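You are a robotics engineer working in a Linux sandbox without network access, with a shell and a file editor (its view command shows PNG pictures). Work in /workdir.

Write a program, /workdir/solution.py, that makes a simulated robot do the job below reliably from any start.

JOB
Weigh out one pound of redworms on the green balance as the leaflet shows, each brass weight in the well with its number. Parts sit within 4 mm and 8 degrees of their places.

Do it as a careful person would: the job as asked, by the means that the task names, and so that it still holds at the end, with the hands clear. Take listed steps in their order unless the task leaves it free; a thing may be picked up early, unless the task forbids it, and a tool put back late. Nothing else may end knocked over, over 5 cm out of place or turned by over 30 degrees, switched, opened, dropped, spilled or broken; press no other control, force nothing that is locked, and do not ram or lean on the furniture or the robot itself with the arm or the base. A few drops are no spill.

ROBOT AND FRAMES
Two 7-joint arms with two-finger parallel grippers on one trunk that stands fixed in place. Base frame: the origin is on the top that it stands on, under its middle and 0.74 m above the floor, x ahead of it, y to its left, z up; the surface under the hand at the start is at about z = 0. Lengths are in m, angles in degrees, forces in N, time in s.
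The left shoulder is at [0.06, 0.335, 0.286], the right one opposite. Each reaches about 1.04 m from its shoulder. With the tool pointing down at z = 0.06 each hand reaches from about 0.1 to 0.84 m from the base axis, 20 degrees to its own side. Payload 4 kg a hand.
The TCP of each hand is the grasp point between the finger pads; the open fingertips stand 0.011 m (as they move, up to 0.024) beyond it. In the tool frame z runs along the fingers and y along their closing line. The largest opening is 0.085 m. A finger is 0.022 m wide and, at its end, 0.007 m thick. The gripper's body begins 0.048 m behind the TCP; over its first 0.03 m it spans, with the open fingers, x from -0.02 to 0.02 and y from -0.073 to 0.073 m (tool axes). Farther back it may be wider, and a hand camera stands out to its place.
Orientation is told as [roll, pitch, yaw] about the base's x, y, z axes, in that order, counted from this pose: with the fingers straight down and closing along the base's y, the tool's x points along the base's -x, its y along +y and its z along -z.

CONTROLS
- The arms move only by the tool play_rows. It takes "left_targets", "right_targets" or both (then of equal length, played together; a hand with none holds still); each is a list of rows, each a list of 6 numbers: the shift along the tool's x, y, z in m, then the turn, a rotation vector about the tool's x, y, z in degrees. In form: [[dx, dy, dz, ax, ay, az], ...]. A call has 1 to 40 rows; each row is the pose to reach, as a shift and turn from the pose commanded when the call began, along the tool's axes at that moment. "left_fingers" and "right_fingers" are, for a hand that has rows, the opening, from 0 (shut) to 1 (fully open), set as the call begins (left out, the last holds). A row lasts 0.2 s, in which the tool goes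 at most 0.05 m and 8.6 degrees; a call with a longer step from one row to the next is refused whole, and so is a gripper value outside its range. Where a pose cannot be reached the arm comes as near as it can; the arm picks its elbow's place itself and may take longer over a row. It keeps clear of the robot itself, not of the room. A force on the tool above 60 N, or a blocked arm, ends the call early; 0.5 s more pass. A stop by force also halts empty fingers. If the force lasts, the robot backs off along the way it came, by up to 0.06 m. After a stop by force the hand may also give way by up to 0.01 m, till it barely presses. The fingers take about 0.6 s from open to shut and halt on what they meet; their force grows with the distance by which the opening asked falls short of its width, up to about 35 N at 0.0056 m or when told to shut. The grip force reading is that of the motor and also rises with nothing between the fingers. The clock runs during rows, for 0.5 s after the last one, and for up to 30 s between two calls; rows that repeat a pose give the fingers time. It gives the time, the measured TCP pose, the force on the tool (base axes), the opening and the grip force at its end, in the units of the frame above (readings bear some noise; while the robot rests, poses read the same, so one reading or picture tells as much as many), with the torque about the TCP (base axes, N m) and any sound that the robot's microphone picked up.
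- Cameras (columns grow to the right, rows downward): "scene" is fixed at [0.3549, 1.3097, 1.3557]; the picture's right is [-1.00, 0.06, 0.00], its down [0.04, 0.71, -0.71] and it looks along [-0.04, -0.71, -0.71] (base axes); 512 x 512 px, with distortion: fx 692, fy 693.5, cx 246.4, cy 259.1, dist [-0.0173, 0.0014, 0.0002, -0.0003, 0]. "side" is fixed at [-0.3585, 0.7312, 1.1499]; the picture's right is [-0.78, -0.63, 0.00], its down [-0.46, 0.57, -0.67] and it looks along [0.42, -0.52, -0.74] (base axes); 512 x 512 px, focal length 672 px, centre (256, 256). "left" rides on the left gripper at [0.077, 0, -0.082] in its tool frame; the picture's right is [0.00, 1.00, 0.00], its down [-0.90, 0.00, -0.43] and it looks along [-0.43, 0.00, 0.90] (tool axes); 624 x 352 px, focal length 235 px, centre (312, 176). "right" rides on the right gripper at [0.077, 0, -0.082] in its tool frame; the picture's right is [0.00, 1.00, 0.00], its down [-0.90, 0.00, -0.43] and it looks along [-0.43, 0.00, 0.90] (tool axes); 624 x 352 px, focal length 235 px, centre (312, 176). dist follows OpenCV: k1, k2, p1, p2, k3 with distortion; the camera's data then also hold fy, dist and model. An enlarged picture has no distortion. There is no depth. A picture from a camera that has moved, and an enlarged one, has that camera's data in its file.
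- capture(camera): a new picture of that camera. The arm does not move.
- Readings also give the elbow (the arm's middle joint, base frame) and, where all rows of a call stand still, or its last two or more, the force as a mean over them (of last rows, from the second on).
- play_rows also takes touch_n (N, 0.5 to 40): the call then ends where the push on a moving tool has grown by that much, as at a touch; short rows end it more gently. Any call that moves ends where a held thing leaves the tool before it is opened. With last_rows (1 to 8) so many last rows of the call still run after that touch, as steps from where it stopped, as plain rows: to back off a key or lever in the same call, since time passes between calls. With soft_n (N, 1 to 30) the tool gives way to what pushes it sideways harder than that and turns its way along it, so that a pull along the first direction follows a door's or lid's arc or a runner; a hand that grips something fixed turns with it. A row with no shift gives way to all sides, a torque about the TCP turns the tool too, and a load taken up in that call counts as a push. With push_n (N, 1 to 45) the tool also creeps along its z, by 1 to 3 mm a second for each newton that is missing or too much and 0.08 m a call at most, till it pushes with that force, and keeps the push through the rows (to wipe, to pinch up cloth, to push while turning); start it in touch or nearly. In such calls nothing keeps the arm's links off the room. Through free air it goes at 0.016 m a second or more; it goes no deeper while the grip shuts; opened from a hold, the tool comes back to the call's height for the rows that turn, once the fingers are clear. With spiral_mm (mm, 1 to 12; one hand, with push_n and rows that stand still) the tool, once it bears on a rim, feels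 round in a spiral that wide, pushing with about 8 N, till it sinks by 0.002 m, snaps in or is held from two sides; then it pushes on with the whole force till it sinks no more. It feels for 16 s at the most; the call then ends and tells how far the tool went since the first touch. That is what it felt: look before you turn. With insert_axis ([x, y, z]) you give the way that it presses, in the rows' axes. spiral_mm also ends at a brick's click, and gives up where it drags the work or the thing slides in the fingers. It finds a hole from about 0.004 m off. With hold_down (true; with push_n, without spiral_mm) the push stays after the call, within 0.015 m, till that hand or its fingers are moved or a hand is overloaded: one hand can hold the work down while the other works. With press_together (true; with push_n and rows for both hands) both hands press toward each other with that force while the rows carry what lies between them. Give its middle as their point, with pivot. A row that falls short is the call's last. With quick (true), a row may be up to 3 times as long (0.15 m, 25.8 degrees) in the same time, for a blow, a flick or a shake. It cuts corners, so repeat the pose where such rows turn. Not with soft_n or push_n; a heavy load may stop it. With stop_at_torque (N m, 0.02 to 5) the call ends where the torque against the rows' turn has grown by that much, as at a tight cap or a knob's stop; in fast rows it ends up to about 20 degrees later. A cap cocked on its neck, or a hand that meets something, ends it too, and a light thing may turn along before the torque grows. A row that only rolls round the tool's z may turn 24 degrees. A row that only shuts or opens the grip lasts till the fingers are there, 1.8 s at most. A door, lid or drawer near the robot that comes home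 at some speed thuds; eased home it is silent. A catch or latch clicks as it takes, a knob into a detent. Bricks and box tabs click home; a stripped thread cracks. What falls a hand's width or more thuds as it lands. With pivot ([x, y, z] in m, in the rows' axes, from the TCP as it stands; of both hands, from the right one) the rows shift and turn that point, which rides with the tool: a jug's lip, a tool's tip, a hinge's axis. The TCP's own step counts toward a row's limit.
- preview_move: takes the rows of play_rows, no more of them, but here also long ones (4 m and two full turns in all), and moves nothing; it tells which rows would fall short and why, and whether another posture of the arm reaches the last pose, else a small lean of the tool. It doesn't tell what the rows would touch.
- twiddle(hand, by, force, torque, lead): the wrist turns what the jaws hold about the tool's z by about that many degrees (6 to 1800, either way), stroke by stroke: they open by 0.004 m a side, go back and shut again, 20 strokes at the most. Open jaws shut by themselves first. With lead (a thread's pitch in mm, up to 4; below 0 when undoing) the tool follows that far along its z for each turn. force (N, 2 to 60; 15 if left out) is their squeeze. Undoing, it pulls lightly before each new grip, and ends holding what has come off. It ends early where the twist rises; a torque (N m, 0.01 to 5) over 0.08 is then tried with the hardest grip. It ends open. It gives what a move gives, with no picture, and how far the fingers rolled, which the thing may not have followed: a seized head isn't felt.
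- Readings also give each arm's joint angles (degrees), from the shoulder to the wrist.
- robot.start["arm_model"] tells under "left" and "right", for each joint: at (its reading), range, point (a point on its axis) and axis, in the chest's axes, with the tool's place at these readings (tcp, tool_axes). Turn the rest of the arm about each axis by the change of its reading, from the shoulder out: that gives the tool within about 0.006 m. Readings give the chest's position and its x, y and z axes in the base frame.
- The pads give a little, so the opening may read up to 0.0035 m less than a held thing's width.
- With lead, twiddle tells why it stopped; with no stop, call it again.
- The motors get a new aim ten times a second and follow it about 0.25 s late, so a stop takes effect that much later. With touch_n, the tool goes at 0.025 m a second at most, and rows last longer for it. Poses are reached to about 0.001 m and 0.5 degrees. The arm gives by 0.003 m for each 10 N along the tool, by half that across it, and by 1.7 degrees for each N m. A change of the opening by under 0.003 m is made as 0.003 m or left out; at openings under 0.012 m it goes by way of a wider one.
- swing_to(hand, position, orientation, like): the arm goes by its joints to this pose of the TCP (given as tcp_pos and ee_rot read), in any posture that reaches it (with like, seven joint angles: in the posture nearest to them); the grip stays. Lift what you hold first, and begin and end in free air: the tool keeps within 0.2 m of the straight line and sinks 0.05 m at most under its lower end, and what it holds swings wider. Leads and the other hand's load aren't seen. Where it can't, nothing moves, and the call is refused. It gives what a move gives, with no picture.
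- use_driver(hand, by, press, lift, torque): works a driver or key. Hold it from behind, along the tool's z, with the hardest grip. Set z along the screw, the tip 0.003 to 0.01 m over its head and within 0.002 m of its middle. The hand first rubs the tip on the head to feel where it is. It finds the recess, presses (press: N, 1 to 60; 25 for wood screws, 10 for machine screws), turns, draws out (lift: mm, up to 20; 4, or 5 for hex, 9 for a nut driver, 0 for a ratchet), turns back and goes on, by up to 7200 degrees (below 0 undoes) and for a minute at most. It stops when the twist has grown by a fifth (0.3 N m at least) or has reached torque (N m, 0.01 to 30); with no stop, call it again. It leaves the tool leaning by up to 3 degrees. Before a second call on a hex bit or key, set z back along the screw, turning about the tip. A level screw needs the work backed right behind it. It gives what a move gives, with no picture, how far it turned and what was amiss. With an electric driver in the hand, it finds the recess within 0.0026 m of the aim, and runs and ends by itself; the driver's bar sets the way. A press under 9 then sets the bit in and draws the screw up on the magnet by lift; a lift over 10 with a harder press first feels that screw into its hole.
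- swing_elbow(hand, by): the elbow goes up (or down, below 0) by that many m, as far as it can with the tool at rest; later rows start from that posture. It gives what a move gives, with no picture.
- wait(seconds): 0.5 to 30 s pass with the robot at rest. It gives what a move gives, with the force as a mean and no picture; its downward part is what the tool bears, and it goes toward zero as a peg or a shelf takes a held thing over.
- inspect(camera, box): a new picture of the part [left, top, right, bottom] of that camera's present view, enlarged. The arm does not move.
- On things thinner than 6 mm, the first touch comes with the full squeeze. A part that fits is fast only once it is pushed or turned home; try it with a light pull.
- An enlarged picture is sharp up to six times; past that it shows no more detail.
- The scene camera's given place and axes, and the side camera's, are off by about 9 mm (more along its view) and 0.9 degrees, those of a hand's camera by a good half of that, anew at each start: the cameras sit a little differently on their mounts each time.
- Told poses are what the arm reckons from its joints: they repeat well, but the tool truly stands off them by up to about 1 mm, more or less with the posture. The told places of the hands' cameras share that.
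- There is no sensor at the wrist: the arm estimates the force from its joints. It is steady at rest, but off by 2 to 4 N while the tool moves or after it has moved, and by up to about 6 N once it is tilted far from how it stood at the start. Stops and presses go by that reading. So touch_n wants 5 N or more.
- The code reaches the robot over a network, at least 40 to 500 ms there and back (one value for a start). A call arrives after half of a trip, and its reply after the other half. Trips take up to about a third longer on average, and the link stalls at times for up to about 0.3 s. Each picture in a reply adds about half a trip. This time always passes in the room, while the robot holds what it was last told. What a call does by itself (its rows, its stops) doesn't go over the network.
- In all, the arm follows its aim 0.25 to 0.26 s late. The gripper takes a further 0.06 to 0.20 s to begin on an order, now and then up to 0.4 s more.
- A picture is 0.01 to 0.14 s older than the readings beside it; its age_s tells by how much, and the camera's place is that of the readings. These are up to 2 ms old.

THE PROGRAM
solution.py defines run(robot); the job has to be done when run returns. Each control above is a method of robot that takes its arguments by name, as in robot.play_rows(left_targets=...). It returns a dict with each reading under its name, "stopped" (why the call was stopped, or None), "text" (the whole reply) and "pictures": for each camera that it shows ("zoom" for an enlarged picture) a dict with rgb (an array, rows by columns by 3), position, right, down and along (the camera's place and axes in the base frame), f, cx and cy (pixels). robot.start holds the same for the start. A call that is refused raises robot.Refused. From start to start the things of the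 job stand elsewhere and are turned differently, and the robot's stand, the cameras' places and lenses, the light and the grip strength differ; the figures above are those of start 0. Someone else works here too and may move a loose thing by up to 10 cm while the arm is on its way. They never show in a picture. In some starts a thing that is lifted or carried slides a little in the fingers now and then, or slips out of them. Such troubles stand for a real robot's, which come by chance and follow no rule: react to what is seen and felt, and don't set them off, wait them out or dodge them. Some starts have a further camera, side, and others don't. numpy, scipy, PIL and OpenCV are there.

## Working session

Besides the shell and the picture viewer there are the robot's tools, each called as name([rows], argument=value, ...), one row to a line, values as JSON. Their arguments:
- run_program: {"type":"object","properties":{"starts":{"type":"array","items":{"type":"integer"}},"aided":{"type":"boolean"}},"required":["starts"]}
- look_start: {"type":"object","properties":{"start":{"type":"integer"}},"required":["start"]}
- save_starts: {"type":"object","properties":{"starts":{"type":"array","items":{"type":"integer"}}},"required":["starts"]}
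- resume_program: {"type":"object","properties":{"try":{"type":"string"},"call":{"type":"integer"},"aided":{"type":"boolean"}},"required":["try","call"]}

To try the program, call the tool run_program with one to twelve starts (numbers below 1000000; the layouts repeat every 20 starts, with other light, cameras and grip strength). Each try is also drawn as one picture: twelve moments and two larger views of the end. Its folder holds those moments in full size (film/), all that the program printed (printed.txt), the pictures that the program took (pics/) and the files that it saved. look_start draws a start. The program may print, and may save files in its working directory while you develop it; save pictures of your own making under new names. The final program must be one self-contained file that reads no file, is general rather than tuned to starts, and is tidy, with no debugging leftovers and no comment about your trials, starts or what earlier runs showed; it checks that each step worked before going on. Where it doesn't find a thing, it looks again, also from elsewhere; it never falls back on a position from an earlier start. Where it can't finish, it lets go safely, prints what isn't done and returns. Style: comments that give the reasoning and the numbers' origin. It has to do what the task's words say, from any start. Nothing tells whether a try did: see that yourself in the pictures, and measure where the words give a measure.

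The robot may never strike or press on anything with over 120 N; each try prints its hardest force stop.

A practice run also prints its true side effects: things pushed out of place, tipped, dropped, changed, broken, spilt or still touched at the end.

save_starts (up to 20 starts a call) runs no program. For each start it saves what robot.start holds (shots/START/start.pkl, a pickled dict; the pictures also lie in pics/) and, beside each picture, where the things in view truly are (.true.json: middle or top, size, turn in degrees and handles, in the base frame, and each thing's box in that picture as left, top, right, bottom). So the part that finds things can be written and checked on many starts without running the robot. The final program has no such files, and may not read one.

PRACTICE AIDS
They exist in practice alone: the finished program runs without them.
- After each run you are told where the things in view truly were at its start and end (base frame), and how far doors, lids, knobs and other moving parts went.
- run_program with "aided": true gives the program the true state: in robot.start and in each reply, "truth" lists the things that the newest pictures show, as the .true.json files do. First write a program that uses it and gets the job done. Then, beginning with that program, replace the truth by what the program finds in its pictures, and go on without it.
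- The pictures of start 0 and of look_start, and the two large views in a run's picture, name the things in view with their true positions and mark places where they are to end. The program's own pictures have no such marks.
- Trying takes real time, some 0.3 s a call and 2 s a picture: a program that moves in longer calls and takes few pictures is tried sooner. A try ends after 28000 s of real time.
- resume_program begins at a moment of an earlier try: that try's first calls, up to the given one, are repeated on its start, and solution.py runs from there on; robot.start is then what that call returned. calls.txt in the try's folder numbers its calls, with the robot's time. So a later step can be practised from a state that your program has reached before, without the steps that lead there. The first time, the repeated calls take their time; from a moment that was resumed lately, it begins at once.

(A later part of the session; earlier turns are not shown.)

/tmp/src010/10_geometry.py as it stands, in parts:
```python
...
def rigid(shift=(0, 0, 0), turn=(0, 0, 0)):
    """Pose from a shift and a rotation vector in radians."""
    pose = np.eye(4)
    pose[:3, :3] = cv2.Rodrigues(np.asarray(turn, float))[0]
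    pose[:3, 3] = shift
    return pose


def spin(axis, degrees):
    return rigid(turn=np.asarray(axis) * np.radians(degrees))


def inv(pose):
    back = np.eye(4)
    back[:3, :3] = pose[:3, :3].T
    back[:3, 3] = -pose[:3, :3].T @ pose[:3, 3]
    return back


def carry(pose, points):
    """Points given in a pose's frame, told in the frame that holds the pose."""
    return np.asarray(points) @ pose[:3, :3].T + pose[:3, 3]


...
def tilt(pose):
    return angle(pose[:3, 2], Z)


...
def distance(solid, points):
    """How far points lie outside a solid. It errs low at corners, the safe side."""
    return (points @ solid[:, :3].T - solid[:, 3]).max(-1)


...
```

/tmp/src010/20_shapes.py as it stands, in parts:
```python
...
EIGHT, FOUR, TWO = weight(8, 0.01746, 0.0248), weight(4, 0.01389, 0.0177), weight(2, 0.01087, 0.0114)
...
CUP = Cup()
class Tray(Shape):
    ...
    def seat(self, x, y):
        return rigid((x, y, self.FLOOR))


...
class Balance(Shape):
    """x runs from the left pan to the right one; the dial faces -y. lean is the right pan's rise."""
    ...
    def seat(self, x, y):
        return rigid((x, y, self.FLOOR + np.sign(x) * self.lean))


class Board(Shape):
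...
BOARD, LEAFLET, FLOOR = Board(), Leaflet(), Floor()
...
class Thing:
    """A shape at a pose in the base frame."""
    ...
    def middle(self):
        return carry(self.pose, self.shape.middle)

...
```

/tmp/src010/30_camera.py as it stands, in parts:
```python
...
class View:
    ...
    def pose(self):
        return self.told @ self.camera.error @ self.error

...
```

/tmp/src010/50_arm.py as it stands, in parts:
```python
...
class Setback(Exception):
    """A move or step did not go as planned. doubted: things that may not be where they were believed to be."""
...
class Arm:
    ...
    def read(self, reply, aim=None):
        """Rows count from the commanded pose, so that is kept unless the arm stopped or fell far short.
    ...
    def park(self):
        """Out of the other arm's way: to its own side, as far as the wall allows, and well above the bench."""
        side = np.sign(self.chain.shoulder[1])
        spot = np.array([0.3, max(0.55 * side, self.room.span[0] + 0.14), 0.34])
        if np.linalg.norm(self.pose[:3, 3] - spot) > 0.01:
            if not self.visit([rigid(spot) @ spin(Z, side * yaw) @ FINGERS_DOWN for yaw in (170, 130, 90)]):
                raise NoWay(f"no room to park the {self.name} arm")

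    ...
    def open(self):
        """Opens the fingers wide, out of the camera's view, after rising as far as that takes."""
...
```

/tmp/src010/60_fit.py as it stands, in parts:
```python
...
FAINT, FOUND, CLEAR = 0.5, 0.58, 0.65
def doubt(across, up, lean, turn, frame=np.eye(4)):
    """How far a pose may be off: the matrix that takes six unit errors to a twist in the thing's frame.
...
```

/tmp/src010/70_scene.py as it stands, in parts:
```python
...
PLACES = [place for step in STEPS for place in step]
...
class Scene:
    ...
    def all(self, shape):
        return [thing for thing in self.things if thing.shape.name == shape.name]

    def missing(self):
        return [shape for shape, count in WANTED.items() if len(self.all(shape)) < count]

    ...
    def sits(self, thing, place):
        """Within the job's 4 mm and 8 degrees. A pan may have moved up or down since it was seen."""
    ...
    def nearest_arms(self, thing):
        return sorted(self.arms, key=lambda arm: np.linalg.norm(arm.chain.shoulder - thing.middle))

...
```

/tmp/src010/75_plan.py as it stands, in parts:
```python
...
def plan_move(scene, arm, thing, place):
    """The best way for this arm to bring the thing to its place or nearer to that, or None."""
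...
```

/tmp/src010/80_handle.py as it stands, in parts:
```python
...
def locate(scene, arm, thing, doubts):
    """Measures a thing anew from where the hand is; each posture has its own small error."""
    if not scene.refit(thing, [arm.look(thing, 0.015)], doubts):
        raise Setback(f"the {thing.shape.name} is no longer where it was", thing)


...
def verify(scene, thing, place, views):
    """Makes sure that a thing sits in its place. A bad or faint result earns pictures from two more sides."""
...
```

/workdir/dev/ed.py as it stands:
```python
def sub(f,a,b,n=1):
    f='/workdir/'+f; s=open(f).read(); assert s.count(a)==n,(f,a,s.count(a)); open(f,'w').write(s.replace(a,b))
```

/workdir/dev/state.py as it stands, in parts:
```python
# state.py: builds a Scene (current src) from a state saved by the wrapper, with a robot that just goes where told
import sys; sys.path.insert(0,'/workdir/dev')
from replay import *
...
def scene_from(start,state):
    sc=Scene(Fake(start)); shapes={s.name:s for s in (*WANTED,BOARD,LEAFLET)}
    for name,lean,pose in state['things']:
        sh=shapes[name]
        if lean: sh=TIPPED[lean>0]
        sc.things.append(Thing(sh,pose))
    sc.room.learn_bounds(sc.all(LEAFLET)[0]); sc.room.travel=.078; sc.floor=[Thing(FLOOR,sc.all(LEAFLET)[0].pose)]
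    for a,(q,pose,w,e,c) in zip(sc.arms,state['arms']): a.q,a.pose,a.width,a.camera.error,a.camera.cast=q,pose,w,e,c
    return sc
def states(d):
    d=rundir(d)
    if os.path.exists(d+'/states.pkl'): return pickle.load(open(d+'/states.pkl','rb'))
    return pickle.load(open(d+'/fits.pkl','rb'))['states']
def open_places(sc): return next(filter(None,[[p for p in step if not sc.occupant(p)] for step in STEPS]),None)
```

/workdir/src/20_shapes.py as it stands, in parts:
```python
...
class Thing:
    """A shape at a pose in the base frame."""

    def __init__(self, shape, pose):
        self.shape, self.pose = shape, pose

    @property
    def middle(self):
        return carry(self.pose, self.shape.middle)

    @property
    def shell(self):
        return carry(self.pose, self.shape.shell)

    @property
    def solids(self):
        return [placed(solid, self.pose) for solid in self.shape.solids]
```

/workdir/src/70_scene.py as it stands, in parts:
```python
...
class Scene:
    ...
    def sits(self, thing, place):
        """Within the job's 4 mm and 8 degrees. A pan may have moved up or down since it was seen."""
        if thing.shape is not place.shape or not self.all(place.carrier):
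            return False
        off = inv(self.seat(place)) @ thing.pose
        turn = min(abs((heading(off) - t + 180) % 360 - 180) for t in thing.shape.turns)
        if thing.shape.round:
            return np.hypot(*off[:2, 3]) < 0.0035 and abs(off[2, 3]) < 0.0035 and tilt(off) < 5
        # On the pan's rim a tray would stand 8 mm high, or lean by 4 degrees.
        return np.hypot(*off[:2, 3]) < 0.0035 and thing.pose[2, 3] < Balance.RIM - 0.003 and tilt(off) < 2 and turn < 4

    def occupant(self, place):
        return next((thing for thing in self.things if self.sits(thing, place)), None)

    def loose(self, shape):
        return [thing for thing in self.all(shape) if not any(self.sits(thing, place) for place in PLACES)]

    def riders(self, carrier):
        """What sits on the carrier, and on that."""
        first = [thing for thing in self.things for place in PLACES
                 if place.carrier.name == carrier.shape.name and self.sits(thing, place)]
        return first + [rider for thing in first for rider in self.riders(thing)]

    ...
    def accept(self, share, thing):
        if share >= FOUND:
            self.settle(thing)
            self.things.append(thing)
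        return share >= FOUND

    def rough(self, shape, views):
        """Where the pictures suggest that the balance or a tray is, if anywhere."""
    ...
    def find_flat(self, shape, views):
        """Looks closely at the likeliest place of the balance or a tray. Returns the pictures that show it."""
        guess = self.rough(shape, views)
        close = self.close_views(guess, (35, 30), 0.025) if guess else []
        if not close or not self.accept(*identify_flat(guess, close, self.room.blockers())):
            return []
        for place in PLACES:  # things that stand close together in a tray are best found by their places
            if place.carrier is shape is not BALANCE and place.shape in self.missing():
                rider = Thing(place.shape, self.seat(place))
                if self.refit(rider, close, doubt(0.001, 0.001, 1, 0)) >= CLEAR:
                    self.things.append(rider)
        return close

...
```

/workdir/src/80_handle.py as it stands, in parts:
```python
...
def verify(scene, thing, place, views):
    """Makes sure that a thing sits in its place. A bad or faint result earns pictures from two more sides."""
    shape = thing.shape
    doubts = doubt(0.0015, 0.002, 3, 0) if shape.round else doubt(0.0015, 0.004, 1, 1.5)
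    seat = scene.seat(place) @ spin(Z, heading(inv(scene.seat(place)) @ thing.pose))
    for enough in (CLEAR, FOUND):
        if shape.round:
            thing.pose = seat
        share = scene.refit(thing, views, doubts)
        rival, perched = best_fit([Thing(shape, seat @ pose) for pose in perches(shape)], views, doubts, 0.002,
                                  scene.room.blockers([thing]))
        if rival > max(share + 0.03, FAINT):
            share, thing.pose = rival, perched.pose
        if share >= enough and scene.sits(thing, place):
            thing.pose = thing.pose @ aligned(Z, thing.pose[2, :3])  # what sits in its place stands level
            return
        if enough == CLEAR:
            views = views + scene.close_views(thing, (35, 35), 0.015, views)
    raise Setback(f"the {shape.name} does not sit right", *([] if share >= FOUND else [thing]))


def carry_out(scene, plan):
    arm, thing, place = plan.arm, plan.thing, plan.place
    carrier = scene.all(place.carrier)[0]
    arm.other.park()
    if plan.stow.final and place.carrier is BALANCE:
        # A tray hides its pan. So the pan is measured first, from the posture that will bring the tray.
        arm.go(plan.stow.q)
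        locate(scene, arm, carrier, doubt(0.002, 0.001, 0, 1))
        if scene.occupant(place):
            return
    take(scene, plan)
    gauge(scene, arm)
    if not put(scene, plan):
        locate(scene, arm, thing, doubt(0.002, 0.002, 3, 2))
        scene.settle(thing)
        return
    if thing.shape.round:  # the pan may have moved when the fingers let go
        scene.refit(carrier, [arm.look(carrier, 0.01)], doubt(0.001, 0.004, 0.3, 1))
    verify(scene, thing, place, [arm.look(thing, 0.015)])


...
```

View /workdir/runs/010_start19/film.png

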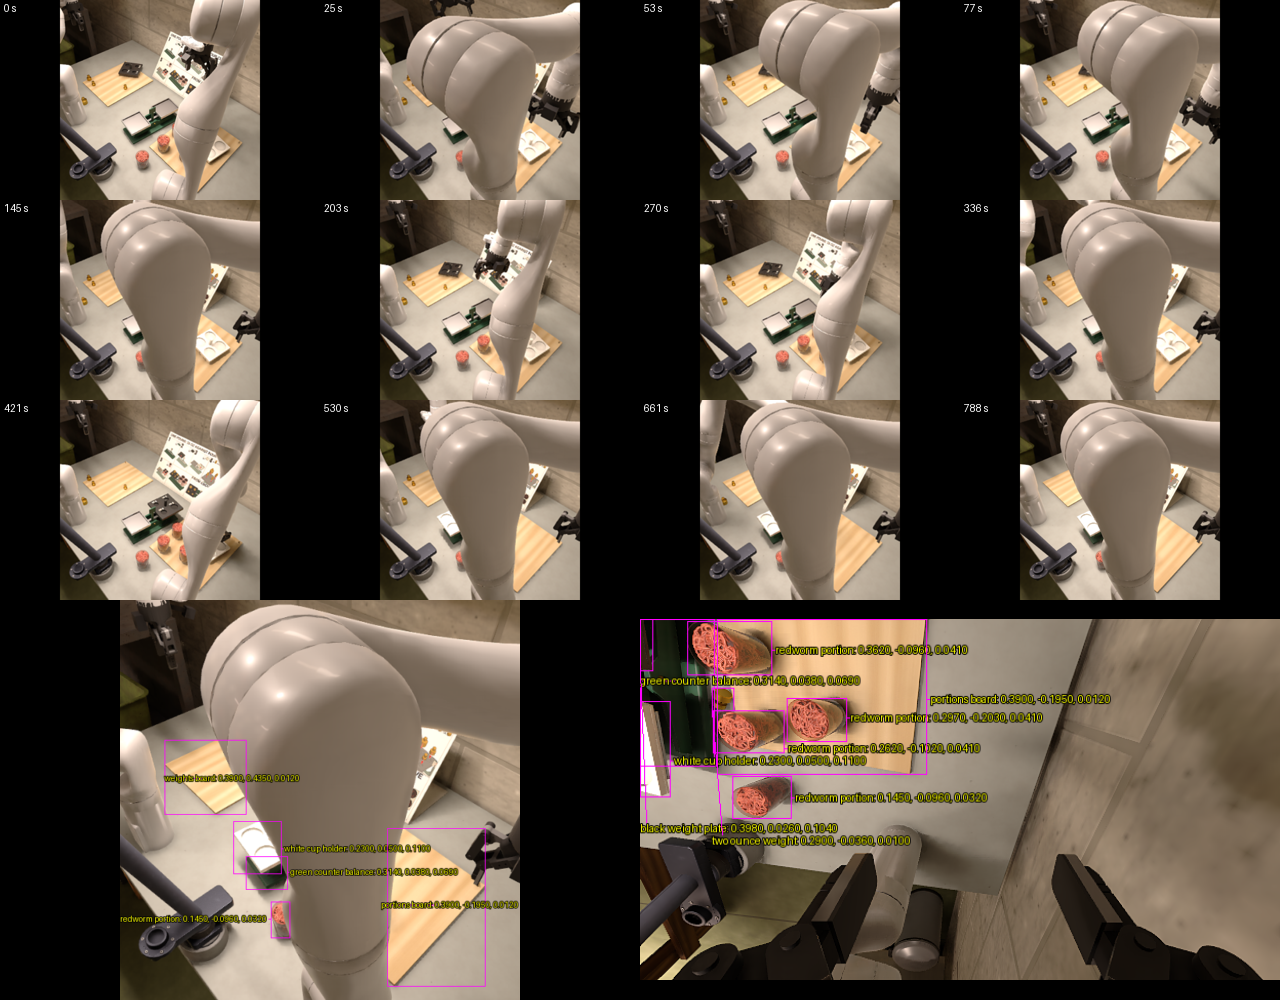

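```bash
cd /workdir && for d in runs/00[5-9]* runs/010*; do [ -f $d/diag.txt ] && grep -v '   rows' $d/diag.txt | awk -v d=$d '/SETBACK.*slipped/{print d, $0; f=1; next} f&&/identify/{print "      ->", $0} f&&/PLAN/{print "      ->", $0; f=0}' | sed -e 's/out of the fingers.*@//' -e 's/views.*|//' | cut -c1-190; done
```

```text
runs/008_start15 [174  539.3s] SETBACK the 8 oz weight slipped  ['carry_out', 'take', 'move', 'read']
      -> [187  587.7s] identify 0.82 8 oz weig at(265.6,271.4,27.3) tilt 89.9 yaw 57.6  err(0.6,0.4,0.3) true tilt 90 yaw -140.0
      -> [187  587.7s] PLAN (9s) left 2 oz weig at(240.5,383.7,23.7) tilt 0.0 yaw 0.0 cost 0.90 hold lean 15 z 42 w 16 open 30 final True goal(278.3,137.4,89.6)
runs/008_start16 [197  560.3s] SETBACK the 4 oz weight slipped  ['carry_out', 'take', 'move', 'read']
      -> [211  599.4s] identify 0.78 4 oz weig at(168.2,293.7,17.7) tilt 0.5 yaw -0.0  err(0.2,-0.3,-0.3) true tilt 0 yaw 78.0
      -> [211  599.4s] PLAN (23s) left 4 oz weig at(168.4,293.8,17.9) tilt 0.0 yaw -0.0 cost 2.18 hold lean 30 z 48 w 16 open 30 final True goal(246.1,130.2,89.4)
runs/008_start16 [301  847.9s] SETBACK the cup of redworms slipped  ['carry_out', 'take', 'move', 'read']
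      -> [313  877.9s] identify 0.93 cup of re at(366.7,-77.8,43.7) tilt 0.2 yaw 0.0  err(0.7,0.2,2.7) true tilt 0 yaw -79.0
      -> [313  877.9s] PLAN (0s) right cup of re at(366.8,-77.9,42.6) tilt 0.0 yaw 0.0 cost 0.55 hold lean 0 z 58 w 55 open 69 final True goal(338.8,179.9,95.9)
runs/008_start16 [366  979.0s] SETBACK the cup of redworms slipped  ['carry_out', 'put', 'go', 'swing', 'read']
      -> [382 1021.2s] identify 0.78 cup of re at(516.0,162.6,23.9) tilt 86.8 yaw 18.0  err(1.0,0.6,-2.1) true tilt 87 yaw 104.0
      -> [385 1035.6s] PLAN (10s) left cup of re at(516.0,162.6,26.2) tilt 86.8 yaw -161.6 cost 4.24 hold lean 60 z 59 w 55 open 69 final False goal(480.0,370.0,9.0)
runs/009_start12 [221  700.7s] SETBACK the 4 oz weight slipped  ['carry_out', 'put', 'go', 'swing', 'read']
      -> [233  740.1s] identify 0.83 4 oz weig at(372.5,308.1,23.4) tilt 90.6 yaw 109.6  err(-0.5,-0.9,0.4) true tilt 91 yaw 162.0
      -> [233  740.1s] PLAN (11s) left 4 oz weig at(372.5,308.1,22.9) tilt 90.6 yaw -110.1 cost 4.67 hold lean 60 z 44 w 16 open 30 final False goal(400.0,364.0,9.0)
runs/009_start12 [244  785.0s] SETBACK the 4 oz weight slipped  ['carry_out', 'put', 'go', 'swing', 'read']
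      -> [257  833.0s] identify 0.77 4 oz weig at(400.1,229.8,26.8) tilt 0.5 yaw 0.0  err(-0.9,-1.2,-0.2) true tilt 0 yaw -81.0
      -> [257  833.0s] PLAN (0s) left 4 oz weig at(400.2,229.7,26.8) tilt 0.0 yaw -0.0 cost 0.35 hold lean 0 z 50 w 16 open 30 final True goal(417.2,57.9,89.8)
runs/009_start12 [287  905.6s] SETBACK the cup of redworms slipped  ['carry_out', 'put', 'go', 'swing', 'read']
      -> [299  940.2s] identify 0.87 cup of re at(497.0,-174.4,33.6) tilt 0.3 yaw -0.0  err(0.0,-0.4,1.6) true tilt 0 yaw -78.0
      -> [299  940.2s] PLAN (1s) right cup of re at(496.8,-174.6,33.6) tilt 0.0 yaw 0.0 cost 0.53 hold lean 0 z 58 w 55 open 69 final True goal(335.6,-7.8,95.9)
runs/009_start12 [396 1172.0s] SETBACK the cup of redworms slipped  ['carry_out', 'put', 'go', 'swing', 'read']
      -> [409 1214.4s] identify 0.84 cup of re at(264.9,-262.6,32.2) tilt 87.1 yaw 84.3  err(-1.1,-0.6,-2.8) true tilt 87 yaw -159.0
      -> [409 1214.4s] PLAN (9s) right cup of re at(264.9,-262.6,35.4) tilt 87.1 yaw -90.0 cost 4.01 hold lean 60 z 59 w 55 open 69 final False goal(460.0,-396.0,9.0)
runs/009_start12 [438 1303.6s] SETBACK the cup of redworms slipped  ['carry_out', 'put', 'go', 'swing', 'read']
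      -> [450 1337.4s] identify 0.77 cup of re at(377.3,-94.9,23.0) tilt 87.2 yaw 120.8  err(-0.7,0.1,-3.0) true tilt 87 yaw -164.0
      -> [452 1355.9s] PLAN (20s) right cup of re at(377.3,-94.9,26.5) tilt 87.2 yaw -59.3 cost 8.20 hold lean 90 z 18 w 51 open 65 final False goal(460.4,-309.5,33.4)
runs/009_start2 [340  924.8s] SETBACK the cup of redworms slipped  ['carry_out', 'put', 'go', 'swing', 'read']
      -> [352  959.0s] identify 0.80 cup of re at(120.5,-189.3,23.6) tilt 85.9 yaw 110.5  err(-0.5,0.7,-2.4) true tilt 87 yaw 29.0
      -> [352  959.0s] PLAN (7s) right cup of re at(120.6,-189.3,26.3) tilt 85.9 yaw -71.3 cost 3.97 hold lean 60 z 59 w 55 open 69 final False goal(380.0,-186.0,9.0)
runs/009_start3 [179  521.6s] SETBACK the 8 oz weight slipped  ['carry_out', 'take', 'move', 'read']
      -> [191  556.8s] identify 0.79 8 oz weig at(105.9,136.3,21.4) tilt 0.3 yaw 0.0  err(0.9,0.3,-0.6) true tilt 0 yaw 57.0
      -> [191  556.8s] PLAN (1s) left 8 oz weig at(106.0,136.2,21.4) tilt 0.0 yaw -0.0 cost 1.11 hold lean 15 z 58 w 16 open 30 final True goal(201.8,-147.1,89.6)
runs/009_start5 [197  584.1s] SETBACK the 4 oz weight slipped  ['carry_out', 'put', 'go', 'swing', 'read']
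      -> [209  618.6s] identify 0.81 4 oz weig at(367.1,420.9,27.0) tilt 0.3 yaw -0.0  err(0.1,-0.1,0.0) true tilt 0 yaw 100.0
      -> [209  618.6s] PLAN (0s) left 4 oz weig at(367.2,420.9,26.8) tilt 0.0 yaw -0.0 cost 0.43 hold lean 0 z 50 w 16 open 30 final True goal(355.6,203.0,89.3)
runs/009_start5 [333  866.1s] SETBACK the cup of redworms slipped  ['carry_out', 'put', 'go', 'swing', 'read']
      -> [346  901.3s] identify 0.86 cup of re at(224.6,-187.8,32.3) tilt 86.4 yaw -132.0  err(-0.4,-1.8,-2.7) true tilt 87 yaw 115.0
      -> [346  901.3s] PLAN (10s) right cup of re at(224.7,-187.8,34.9) tilt 86.4 yaw 24.4 cost 5.71 hold lean 75 z 55 w 55 open 69 final False goal(320.0,-44.0,9.0)
runs/009_start6 [175  549.6s] SETBACK the 8 oz weight slipped  ['carry_out', 'take', 'move', 'read']
      -> [188  592.0s] identify 0.75 8 oz weig at(260.3,214.6,30.6) tilt 0.2 yaw 0.0  err(0.3,0.6,-0.4) true tilt 0 yaw 75.0
      -> [188  592.0s] PLAN (1s) left 8 oz weig at(260.3,214.7,30.4) tilt 0.0 yaw 0.0 cost 1.10 hold lean 15 z 58 w 16 open 30 final True goal(273.5,127.9,88.8)
runs/009_start8 [251  697.4s] SETBACK the cup of redworms slipped  ['carry_out', 'put', 'go', 'swing', 'read']
      -> [263  726.9s] identify 0.92 cup of re at(485.9,-184.7,43.2) tilt 0.2 yaw 0.0  err(0.9,0.3,2.2) true tilt 0 yaw 51.0
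      -> [263  726.9s] PLAN (0s) right cup of re at(486.0,-184.8,42.6) tilt 0.0 yaw -0.0 cost 0.53 hold lean 0 z 58 w 55 open 69 final True goal(428.6,88.0,95.6)
runs/009_start8 [405 1076.9s] SETBACK the cup of redworms slipped  ['carry_out', 'take', 'move', 'read']
      -> [419 1110.0s] identify 0.89 cup of re at(193.0,-270.6,33.4) tilt 0.1 yaw -0.0  err(1.0,0.4,1.4) true tilt 0 yaw -116.0
      -> [419 1110.0s] PLAN (6s) right cup of re at(193.0,-270.6,33.6) tilt 0.0 yaw 0.0 cost 2.62 hold lean 30 z 75 w 55 open 69 final True goal(498.9,30.8,95.4)
runs/009_start9 [177  516.5s] SETBACK the 8 oz weight slipped  ['carry_out', 'put', 'go', 'swing', 'read']
      -> [189  550.8s] identify 0.81 8 oz weig at(276.4,217.4,30.2) tilt 1.0 yaw -0.0  err(-0.6,0.4,-0.8) true tilt 0 yaw 41.0
      -> [189  550.8s] PLAN (0s) left 8 oz weig at(276.7,217.6,30.4) tilt 0.0 yaw 0.0 cost 1.16 hold lean 0 z 57 w 16 open 30 final True goal(379.3,16.1,89.3)
runs/010_start11 [177  519.5s] SETBACK the 2 oz weight slipped  ['carry_out', 'put', 'go', 'swing', 'read']
      -> [189  555.7s] identify 0.80 2 oz weig at(303.0,468.8,25.1) tilt 0.2 yaw 0.0  err(-1.0,0.8,1.1) true tilt 0 yaw 136.0
      -> [189  555.7s] PLAN (1s) left 2 oz weig at(303.0,468.9,23.7) tilt 0.0 yaw -0.0 cost 0.67 hold lean 0 z 42 w 16 open 30 final True goal(497.7,103.3,90.0)
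runs/010_start18 [217  604.0s] SETBACK the 4 oz weight slipped  ['carry_out', 'put', 'go', 'swing', 'read']
      -> [229  639.9s] identify 0.82 4 oz weig at(253.1,377.2,27.3) tilt 0.5 yaw -0.0  err(1.1,1.2,0.3) true tilt 0 yaw -174.0
      -> [229  639.9s] PLAN (0s) left 4 oz weig at(253.3,377.3,26.8) tilt 0.0 yaw 0.0 cost 0.99 hold lean 15 z 49 w 16 open 30 final True goal(226.1,16.5,89.6)
runs/010_start18 [440 1338.4s] SETBACK the black weight plate slipped  ['carry_out', 'take', 'move', 'read']
      -> [455 1382.6s] identify 0.87 black wei at(396.8,261.2,40.3) tilt 0.6 yaw -27.7  err(0.8,0.2,0.3) true tilt 0 yaw -28.0
      -> [455 1382.6s] PLAN (17s) left black wei at(396.8,261.2,40.5) tilt 0.6 yaw -27.7 cost 2.08 hold lean 0 z 60 w 14 open 28 final False goal(400.0,272.0,9.0)
runs/010_start18 [561 1705.9s] SETBACK the black weight plate slipped  ['carry_out', 'take', 'move', 'read']
      -> [576 1752.1s] identify 0.88 black wei at(401.2,270.9,40.5) tilt 0.6 yaw -30.5  err(1.2,0.9,0.5) true tilt 0 yaw -31.0
      -> [576 1752.1s] PLAN (13s) left black wei at(401.2,270.9,40.4) tilt 0.6 yaw -30.5 cost 2.09 hold lean 0 z 60 w 14 open 28 final False goal(400.0,272.0,9.0)
runs/010_start18 [646 1960.9s] SETBACK the black weight plate slipped  ['carry_out', 'take', 'move', 'read']
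runs/010_start19 [154  475.9s] SETBACK the 2 oz weight slipped  ['carry_out', 'put', 'go', 'swing', 'read']
      -> [190  603.3s] identify 0.82 2 oz weig at(290.1,-35.4,10.6) tilt 100.2 yaw -23.7  err(0.1,0.6,0.6) true tilt 100 yaw -39.0
      -> [192  621.0s] PLAN (12s) left 4 oz weig at(263.7,566.5,26.8) tilt 0.0 yaw -0.0 cost 0.60 hold lean 0 z 50 w 16 open 30 final True goal(363.1,-0.8,89.5)
runs/010_start23 [186  548.3s] SETBACK the 8 oz weight slipped  ['carry_out', 'take', 'move', 'read']
      -> [208  595.1s] identify 0.78 8 oz weig at(132.1,118.7,20.8) tilt 0.5 yaw 0.0  err(0.1,-1.3,-1.2) true tilt 0 yaw 57.0
      -> [208  595.1s] PLAN (1s) left 8 oz weig at(132.2,118.5,21.4) tilt 0.0 yaw -0.0 cost 0.99 hold lean 15 z 58 w 16 open 30 final True goal(201.7,-148.2,89.2)
runs/010_start23 [371  994.0s] SETBACK the cup of redworms slipped  ['carry_out', 'put', 'go', 'swing', 'read']
      -> [384 1036.0s] identify 0.84 cup of re at(121.9,-421.4,24.2) tilt 85.9 yaw 140.5  err(-0.1,0.6,-1.8) true tilt 87 yaw 45.0
      -> [384 1036.0s] PLAN (16s) right cup of re at(179.5,-299.6,37.9) tilt 12.8 yaw -1.7 cost 3.65 hold lean 45 z 59 w 55 open 69 final False goal(480.0,-352.0,9.0)
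runs/010_start23 [458 1323.2s] SETBACK the cup of redworms slipped  ['carry_out', 'put', 'go', 'swing', 'read']
      -> [471 1368.3s] identify 0.74 cup of re at(395.2,-334.5,33.2) tilt 86.2 yaw -117.0  err(-0.8,-2.5,-1.8) true tilt 87 yaw 141.0
      -> [471 1368.3s] PLAN (17s) right cup of re at(395.2,-334.5,35.1) tilt 86.2 yaw 47.1 cost 3.80 hold lean 30 z 75 w 55 open 69 final True goal(428.5,-56.9,95.6)
runs/010_start26 [197  582.1s] SETBACK the 4 oz weight slipped  ['carry_out', 'put', 'go', 'swing', 'read']
      -> [209  618.4s] identify 0.73 4 oz weig at(243.9,253.9,26.5) tilt 0.4 yaw -0.0  err(-0.1,-0.1,-0.5) true tilt 0 yaw -77.0
      -> [209  618.4s] PLAN (0s) left 4 oz weig at(244.0,254.0,26.9) tilt 0.0 yaw 0.0 cost 0.88 hold lean 15 z 49 w 16 open 30 final True goal(332.5,103.3,89.2)
runs/010_start26 [378 1141.4s] SETBACK the cup of redworms slipped  ['carry_out', 'put', 'go', 'swing', 'read']
      -> [390 1179.8s] identify 0.85 cup of re at(413.8,-225.4,33.2) tilt 86.2 yaw -160.8  err(-3.2,-0.4,-1.8) true tilt 87 yaw -55.0
      -> [390 1179.8s] PLAN (10s) right cup of re at(413.8,-225.4,35.1) tilt 86.2 yaw 24.0 cost 5.33 hold lean 75 z 55 w 55 open 69 final False goal(480.0,-380.0,9.0)
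```

```bash
cd /workdir && cat dev/ed.py && cat > /tmp/e1.py <<'E'
import sys; sys.path.insert(0,'/workdir/dev')
from ed import sub
sub('20_shapes','''    """A shape at a pose in the base frame."""

    def __init__(self, shape, pose):
        self.shape, self.pose = shape, pose
''','''    """A shape at a pose in the base frame, and the place in which it sits, if any."""

    def __init__(self, shape, pose, place=None):
        self.shape, self.pose, self.place = shape, pose, place
''')
sub('70_scene','''        """Within the job's 4 mm and 8 degrees. A pan may have moved up or down since it was seen."""
''','''        """Whether the thing's measured pose is that of the place, within the job's 4 mm and 8 degrees."""
''')
sub('70_scene','''        # On the pan's rim a tray would stand 8 mm high, or lean by 4 degrees.
        return np.hypot(*off[:2, 3]) < 0.0035 and thing.pose[2, 3] < Balance.RIM - 0.003 and tilt(off) < 2 and turn < 4

    def occupant(self, place):
        return next((thing for thing in self.things if self.sits(thing, place)), None)

    def loose(self, shape):
        return [thing for thing in self.all(shape) if not any(self.sits(thing, place) for place in PLACES)]

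    def riders(self, carrier):
        """What sits on the carrier, and on that."""
        first = [thing for thing in self.things for place in PLACES
                 if place.carrier.name == carrier.shape.name and self.sits(thing, place)]
''','''        # On the pan's rim a tray would stand 8 mm high, or lean by 4 degrees. If it is low and level, the
        # pan holds it within 1.5 mm; the rest allows for the pan having been seen from another posture.
        return np.hypot(*off[:2, 3]) < 0.008 and thing.pose[2, 3] < Balance.RIM - 0.003 and tilt(off) < 2 and turn < 4

    def note_places(self):
        """A thing that is once seen in a place counts as there, until verify() finds otherwise."""
        for thing, place in product(self.things, PLACES):
            if not thing.place and not self.occupant(place) and self.sits(thing, place):
                thing.place = place

    def occupant(self, place):
        return next((thing for thing in self.things if thing.place == place), None)

    def loose(self, shape):
        return [thing for thing in self.all(shape) if not thing.place]

    def riders(self, carrier):
        """What sits on the carrier, and on that."""
        first = [thing for thing in self.things if thing.place and thing.place.carrier.name == carrier.shape.name]
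''')
sub('70_scene','''            self.things.append(thing)
        return share >= FOUND
''','''            self.things.append(thing)
            self.note_places()
        return share >= FOUND
''')
sub('70_scene','''                rider = Thing(place.shape, self.seat(place))
''','''                rider = Thing(place.shape, self.seat(place), place)
''')
sub('80_handle','''    raise Setback(f"the {shape.name} does not sit right"''','''    thing.place = None
    raise Setback(f"the {shape.name} does not sit right"''')
sub('80_handle','''        locate(scene, arm, carrier, doubt(0.002, 0.001, 0, 1))
        if scene.occupant(place):
            return
''','''        locate(scene, arm, carrier, doubt(0.002, 0.001, 0, 1))
''')
sub('80_handle','''    if thing.shape.round:  # the pan may have moved when the fingers let go
''','''    thing.place = place
    if thing.shape.round:  # the pan may have moved when the fingers let go
''')
E
sed -i 's#^#&#' /tmp/e1.py; python3 /tmp/e1.py; sed -i 's/    sc.room.learn_bounds(sc.all(LEAFLET)\[0\]);/    sc.note_places(); sc.room.learn_bounds(sc.all(LEAFLET)[0]);/' dev/state.py; grep -n note_places dev/state.py src/*
```

```text
def sub(f,a,b,n=1):
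    f='/workdir/'+f; s=open(f).read(); assert s.count(a)==n,(f,a,s.count(a)); open(f,'w').write(s.replace(a,b))
dev/state.py:18:    sc.note_places(); sc.room.learn_bounds(sc.all(LEAFLET)[0]); sc.room.travel=.078; sc.floor=[Thing(FLOOR,sc.all(LEAFLET)[0].pose)]Traceback (most recent call last):
  File "/tmp/e1.py", line 3, in <module>
    sub('20_shapes','''    """A shape at a pose in the base frame."""
    ~~~^^^^^^^^^^^^^^^^^^^^^^^^^^^^^^^^^^^^^^^^^^^^^^^^^^^^^^^^^^^^^^
    
    
    ...<5 lines>...
            self.shape, self.pose, self.place = shape, pose, place
            ^^^^^^^^^^^^^^^^^^^^^^^^^^^^^^^^^^^^^^^^^^^^^^^^^^^^^^
    ''')
    ^^^^
  File "/workdir/dev/ed.py", line 2, in sub
    f='/workdir/'+f; s=open(f).read(); assert s.count(a)==n,(f,a,s.count(a)); open(f,'w').write(s.replace(a,b))
                       ~~~~^^^
FileNotFoundError: [Errno 2] No such file or directory: '/workdir/20_shapes'
```

```bash
cd /workdir && cat > dev/ed.py <<'E'
import os
def sub(f,a,b,n=1):
    f='/workdir/'+f if os.path.exists('/workdir/'+f) else f'/workdir/src/{f}.py'; s=open(f).read(); assert s.count(a)==n,(f,a,s.count(a)); open(f,'w').write(s.replace(a,b))
E
python3 /tmp/e1.py; grep -n note_places src/*
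cat > dev/drops.py <<'E'
# drops.py: random resting poses of a dropped thing in recorded scenes
import sys; sys.path.insert(0,'/workdir/dev')
from state import *
import time
RUNS=sorted(glob.glob('/workdir/runs/009_start*')+glob.glob('/workdir/runs/010_start*'))
RUNS=[r for r in RUNS if os.path.exists(r+'/fits.pkl') and '10_start18' not in r]
def clearance(sc,t,skip=()):
    sh=t.shell
    g=min([distance(s,sh).min() for o in sc.things if o is not t and o not in skip for s in o.solids]+[distance(s,sh).min() for s in sc.room.columns+sc.room.mast+sc.room.walls])
    for o in sc.things:
        if o is not t and o not in skip and np.linalg.norm(o.middle-t.middle)<o.shape.radius+t.shape.radius: g=min(g,min(distance(s,o.shell).min() for s in t.solids))
    return g
TILT={EIGHT.name:90,FOUR.name:90.5,TWO.name:100,CUP.name:86.5}
def sample_drop(seed):
    rng=np.random.default_rng(seed)
    while True:
        d=RUNS[rng.integers(len(RUNS))]; S=states(d); st=S[rng.integers(len(S))]
        sc=scene_from(first(d),st); places=open_places(sc)
        if not places or not places[0].shape.round or sc.missing(): continue
        place=places[rng.integers(len(places))]; L=sc.loose(place.shape)
        if not L: continue
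        t=L[rng.integers(len(L))]; a,b=t.middle,sc.seat(place)[:3,3]
        p=a+(b-a)*rng.uniform(0.3,1.1)+rng.normal(0,.05,3)
        if not 0.05<p[0]<0.6: continue
        up=rng.random()<.2; yaw=rng.uniform(0,360)
        pose=spin(Z,yaw)@spin(Y,0 if up else TILT[t.shape.name]); pose=pose@rigid(-t.shape.middle); pose=rigid(-carry(pose,t.shape.shell)[:,2].min()*Z)@pose
        z=0
        for bd in sc.all(BOARD):
            if (np.abs(carry(inv(bd.pose),p)[:2])<Board.HALF).all(): z=Board.THICK
        t.pose=rigid((p[0],p[1],z+.0003))@pose
        if clearance(sc,t)<0: continue
        if not up:
            way=carry(spin(Z,yaw+90+rng.normal(0,35)),X)
            for _ in range(int(rng.exponential(.05)/.002)):
                old=t.pose; t.pose=rigid(.002*way)@old
                inb=[(np.abs(carry(inv(bd.pose),t.middle)[:2])<np.array(Board.HALF)-.01).all() for bd in sc.all(BOARD)]
                if clearance(sc,t)<0 or (z and not any(inb)) or t.middle[0]<.03: t.pose=old; break
        return d,sc,t,place
def describe(sc,t):
    b=sc.all(BALANCE)[0]; loc=carry(inv(b.pose),t.middle); ax=b.pose[:3,:3].T@t.pose[:3,2]
    near=min([(np.linalg.norm((o.middle-t.middle)[:2]),o.shape.name[:4]) for o in sc.things if o is not t and o.shape.round and not o.place],default=(9,''))
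    return f"{t.shape.name[:4]} at {(t.middle*1e3).round()} tilt {tilt(t.pose):.0f} local {(loc[:2]*1e3).round()} axis {np.degrees(np.arctan2(ax[1],ax[0])):.0f} near {near[0]*1e3:.0f} {near[1]}"
E
cat > /tmp/d3.py <<'E'
import sys; sys.path.insert(0,'/workdir/dev')
from drops import *
def one(seed):
    d,sc,t,place=sample_drop(seed); t0=time.process_time(); out=f"{seed} {d[-11:]} {describe(sc,t)}"
    def tryit():
        for arm in sc.nearest_arms(t):
            arm.other.park(); p=plan_move(sc,arm,t,place)
            if p: return p
    p=tryit()
    if p: return out+f" OK {p.cost:.1f} {time.process_time()-t0:.0f}s"
    others=[o for o in sc.things if o is not t and o.shape.round and not o.place and np.linalg.norm(o.middle-t.middle)<.2]
    for o in others: sc.things.remove(o)
    p=tryit() if others else None
    return out+(f" CLEARED {p.cost:.1f}" if p else " NONE")+f" {time.process_time()-t0:.0f}s"
from multiprocessing import Pool
with Pool(2) as p:
    for l in p.imap(one,range(int(sys.argv[1]),int(sys.argv[2]))): print(l,flush=True)
E
OMP_NUM_THREADS=1 nohup python3 /tmp/d3.py 0 160 > /tmp/d3.txt 2>&1 &
sleep 500; cat /tmp/d3.txt
```

```text
src/70_scene.py:53:    def note_places(self):
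src/70_scene.py:163:            self.note_places()
0 010_start19 2 oz at [428. -64.  19.] tilt 100 local [-126.   86.] axis -109 near 72 cup  CLEARED 9.7 20s
1 /009_start6 2 oz at [285.  13.  10.] tilt 100 local [-60. -70.] axis -39 near 209 cup  NONE 14s
2 010_start32 8 oz at [334. 205.  31.] tilt 0 local [ -80. -133.] axis 7 near 219 4 oz OK 0.4 3s
3 /009_start6 2 oz at [191.  59.  10.] tilt 100 local [-164.  -65.] axis -103 near 214 4 oz OK 9.2 7s
4 010_start26 cup  at [558. -50.  26.] tilt 86 local [216. -21.] axis -48 near 9000  OK 4.8 13s
5 009_start12 cup  at [301. -99.  26.] tilt 86 local [138.  80.] axis -42 near 334 cup  OK 12.4 9s
6 /009_start6 2 oz at [ 88. 117.  10.] tilt 100 local [-282.  -52.] axis -92 near 323 cup  OK 8.6 3s
7 /009_start8 cup  at [384. -54.  34.] tilt 0 local [  -6. -104.] axis -61 near 9000  OK 0.8 0s
multiprocessing.pool.RemoteTraceback: 
"""
Traceback (most recent call last):
  File "/tmp/d3.py", line 4, in one
    d,sc,t,place=sample_drop(seed); t0=time.process_time(); out=f"{seed} {d[-11:]} {describe(sc,t)}"
                 ~~~~~~~~~~~^^^^^^
  File "/workdir/dev/drops.py", line 17, in sample_drop
    d=RUNS[rng.integers(len(RUNS))]; S=states(d); st=S[rng.integers(len(S))]
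                                                                    ~~~^^^
TypeError: object of type 'NoneType' has no len()
"""

The above exception was the direct cause of the following exception:

Traceback (most recent call last):
  File "/tmp/d3.py", line 17, in <module>
    for l in p.imap(one,range(int(sys.argv[1]),int(sys.argv[2]))): print(l,flush=True)
             ~~~~~~^^^^^^^^^^^^^^^^^^^^^^^^^^^^^^^^^^^^^^^^^^^^^^
TypeError: object of type 'NoneType' has no len()
```

```bash
cd /workdir && sed -i "s/and '10_start18' not in r\]/and '10_start18' not in r and states(r)]/" dev/drops.py && (OMP_NUM_THREADS=1 nohup python3 /tmp/d3.py 8 120 > /tmp/d3b.txt 2>&1 &) ; for i in $(seq 56); do sleep 10; pgrep -f d3.py >/dev/null || break; done; cut -d' ' -f1,3- /tmp/d3b.txt | grep -v 'OK [0-5]\.'; grep -c OK /tmp/d3b.txt; wc -l /tmp/d3b.txt
```

```text
10 4 oz at [397. 296.  14.] tilt 90 local [ 22. 103.] axis -106 near 277 cup  OK 8.3 17s
12 cup  at [348.  96.  26.] tilt 86 local [ 17. 120.] axis -152 near 9000  OK 6.2 11s
13 2 oz at [189.   5.  10.] tilt 100 local [-35. 163.] axis 157 near 305 cup  OK 7.9 9s
14 2 oz at [ 104. -147.   10.] tilt 100 local [-194.   93.] axis -139 near 170 cup  OK 10.6 10s
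15 cup  at [282.   8.  26.] tilt 86 local [-76. -93.] axis 97 near 170 cup  OK 8.8 11s
18 8 oz at [275. 292.  27.] tilt 90 local [   1. -290.] axis 14 near 148 2 oz OK 6.1 15s
24 2 oz at [260. 177.  10.] tilt 100 local [-151.   45.] axis 9 near 148 cup  OK 11.7 11s
27 2 oz at [ 148. -130.   10.] tilt 100 local [-150.   77.] axis 91 near 172 cup  OK 9.6 6s
32 2 oz at [476. 102.  10.] tilt 100 local [-150.  -58.] axis 48 near 257 cup  OK 9.3 9s
33 2 oz at [413. 139.  10.] tilt 100 local [ -98. -109.] axis 79 near 285 cup  OK 8.1 10s
34 cup  at [499.  17.  26.] tilt 86 local [ 100. -129.] axis -78 near 9000  OK 6.3 5s
36 4 oz at [348. 253.  14.] tilt 90 local [-41.  82.] axis -67 near 258 cup  OK 10.3 21s
38 2 oz at [310. 182.  10.] tilt 100 local [  -8. -175.] axis -50 near 342 cup  OK 8.0 11s
44 4 oz at [276. 141.  23.] tilt 90 local [115. 217.] axis 151 near 119 2 oz OK 7.4 17s
45 2 oz at [261.  74.  10.] tilt 100 local [-137. -100.] axis -115 near 273 cup  OK 8.1 11s
47 cup  at [ 116. -142.   26.] tilt 86 local [230. 157.] axis 131 near 198 cup  OK 8.4 9s
49 2 oz at [250. 144.  10.] tilt 100 local [-40. 208.] axis -47 near 42 8 oz OK 7.7 8s
51 cup  at [436.  87.  26.] tilt 86 local [ -22. -105.] axis -165 near 9000  OK 7.4 7s
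53 cup  at [337.  52.  26.] tilt 86 local [112. 110.] axis -38 near 520 cup  OK 9.1 9s
55 cup  at [204. 287.  26.] tilt 86 local [112. -99.] axis 60 near 9000  OK 11.3 8s
60 2 oz at [451. 411.  19.] tilt 100 local [-156. -163.] axis 166 near 354 cup  OK 7.6 8s
61 2 oz at [171. 193.  10.] tilt 100 local [-236.   51.] axis 4 near 92 8 oz OK 8.1 9s
63 cup  at [ 344. -116.   26.] tilt 86 local [ -52. -162.] axis 98 near 99 cup  OK 6.4 10s
65 8 oz at [198. 407.  18.] tilt 90 local [-120.  282.] axis -162 near 96 2 oz OK 9.3 9s
67 2 oz at [278. 234.  19.] tilt 100 local [-259.    5.] axis -177 near 228 4 oz OK 8.5 9s
69 cup  at [ 249. -107.   35.] tilt 86 local [ 99. 116.] axis -20 near 61 cup  CLEARED 11.2 17s
75 8 oz at [207. -78.  18.] tilt 90 local [-70.  86.] axis -56 near 224 cup  NONE 15s
77 cup  at [130. -73.  26.] tilt 86 local [219.  88.] axis -145 near 235 cup  OK 7.7 4s
78 2 oz at [227. 102.  19.] tilt 100 local [ 55. 217.] axis 143 near 124 8 oz OK 8.0 9s
82 cup  at [496. -65.  26.] tilt 86 local [165. -59.] axis 104 near 9000  OK 11.8 6s
84 cup  at [ 253. -263.   35.] tilt 86 local [152. 245.] axis -77 near 69 cup  OK 6.3 8s
85 2 oz at [331. 264.  19.] tilt 100 local [  39. -206.] axis -110 near 35 8 oz OK 10.3 10s
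86 cup  at [232. 100.  26.] tilt 86 local [129.  89.] axis -146 near 220 cup  OK 9.8 7s
87 8 oz at [424. 139.  18.] tilt 90 local [ -93. -114.] axis 9 near 219 2 oz OK 8.1 10s
88 2 oz at [311. 156.  10.] tilt 100 local [-93.  71.] axis 122 near 78 8 oz NONE 24s
89 2 oz at [519. 104.  10.] tilt 100 local [-193.  -50.] axis 87 near 273 cup  OK 11.8 5s
101 cup  at [ 486. -181.   35.] tilt 86 local [201. -62.] axis -172 near 304 cup  OK 6.6 10s
102 2 oz at [173.  28.  10.] tilt 100 local [-169. -100.] axis -133 near 205 8 oz OK 8.2 5s
103 8 oz at [334. 217.  27.] tilt 90 local [  40. -159.] axis 54 near 152 4 oz OK 7.5 12s
111 2 oz at [182.  67.  10.] tilt 100 local [-104.  120.] axis -64 near 245 cup  OK 9.0 11s
113 cup  at [ 202. -138.   35.] tilt 86 local [145. 149.] axis -102 near 141 cup  OK 6.4 8s
109
112 /tmp/d3b.txt
```

```bash
cd /workdir && ls -la --time-style=full-iso runs/010_start10 runs/010_start17 | grep -v pics; for d in runs/010_start*; do echo $d $(stat -c %y $d/diag.txt | cut -c12-19); done; python3 - <<'E'
import re,glob
for f in sorted(glob.glob('/workdir/runs/0[01][09]_*/diag.txt')):
    prev=None
    for l in open(f):
        m=re.match(r'\[ *(\d+) +([\d.]+)s\]',l)
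        if not m: continue
        n,t=int(m[1]),float(m[2])
        if "fingers'" in l and prev and prev[0]==n-1 and t-prev[1]>6 and '   rows' in prev[2]: print(f[14:25],round(t-prev[1],1),l.strip()[:120])
        prev=(n,t,l)
E
```

```text
runs/010_start10:
total 56012
drwxr-xr-x  4 agent agent     4096 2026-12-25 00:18:09.705430636 +0000 .
drwxr-xr-x 48 agent agent     4096 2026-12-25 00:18:15.117574424 +0000 ..
drwxr-xr-x  2 agent agent    16384 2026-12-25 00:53:18.105574424 +0000 .link
-rw-r--r--  1 agent agent    19267 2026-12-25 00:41:50.705574424 +0000 diag.txt
-rw-r--r--  1 agent agent        0 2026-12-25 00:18:08.909324780 +0000 printed.txt
-rw-r--r--  1 agent agent 57181844 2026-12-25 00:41:49.913574424 +0000 rec.pkl
-rw-r--r--  1 agent agent   112934 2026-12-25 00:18:08.289118680 +0000 solution.py

runs/010_start17:
total 67072
drwxr-xr-x  4 agent agent     4096 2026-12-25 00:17:20.953574424 +0000 .
drwxr-xr-x 48 agent agent     4096 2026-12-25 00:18:15.117574424 +0000 ..
drwxr-xr-x  2 agent agent    20480 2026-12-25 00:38:22.593574424 +0000 .link
-rw-r--r--  1 agent agent    24416 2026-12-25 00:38:32.405574424 +0000 diag.txt
-rw-r--r--  1 agent agent        0 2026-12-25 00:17:20.299345688 +0000 printed.txt
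-rw-r--r--  1 agent agent 68491205 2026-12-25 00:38:22.917574424 +0000 rec.pkl
-rw-r--r--  1 agent agent   112934 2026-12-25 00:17:19.675693390 +0000 solution.py
runs/010_start10 00:41:50
runs/010_start11 01:02:08
runs/010_start17 00:38:32
runs/010_start18 01:20:29
runs/010_start19 00:53:45
runs/010_start23 01:10:34
runs/010_start26 01:06:09
runs/010_start27 00:57:36
runs/010_start32 01:02:00
runs/010_start34 01:01:21
runs/010_start36 01:01:10
runs/010_start4 01:05:03
010_start10 11.5 [246  718.7s]    rows left 5 {'left_fingers': 0.0} tcp (453.6,337.9,33.7) F [-0.3, -2.0, 1.2] w 0.016 g 39.9
010_start26 11.2 [257  751.6s]    rows left 5 {'left_fingers': 0.0} tcp (160.5,187.1,42.4) F [-0.2, 0.2, 0.6] w 0.0155 g 41.8
```

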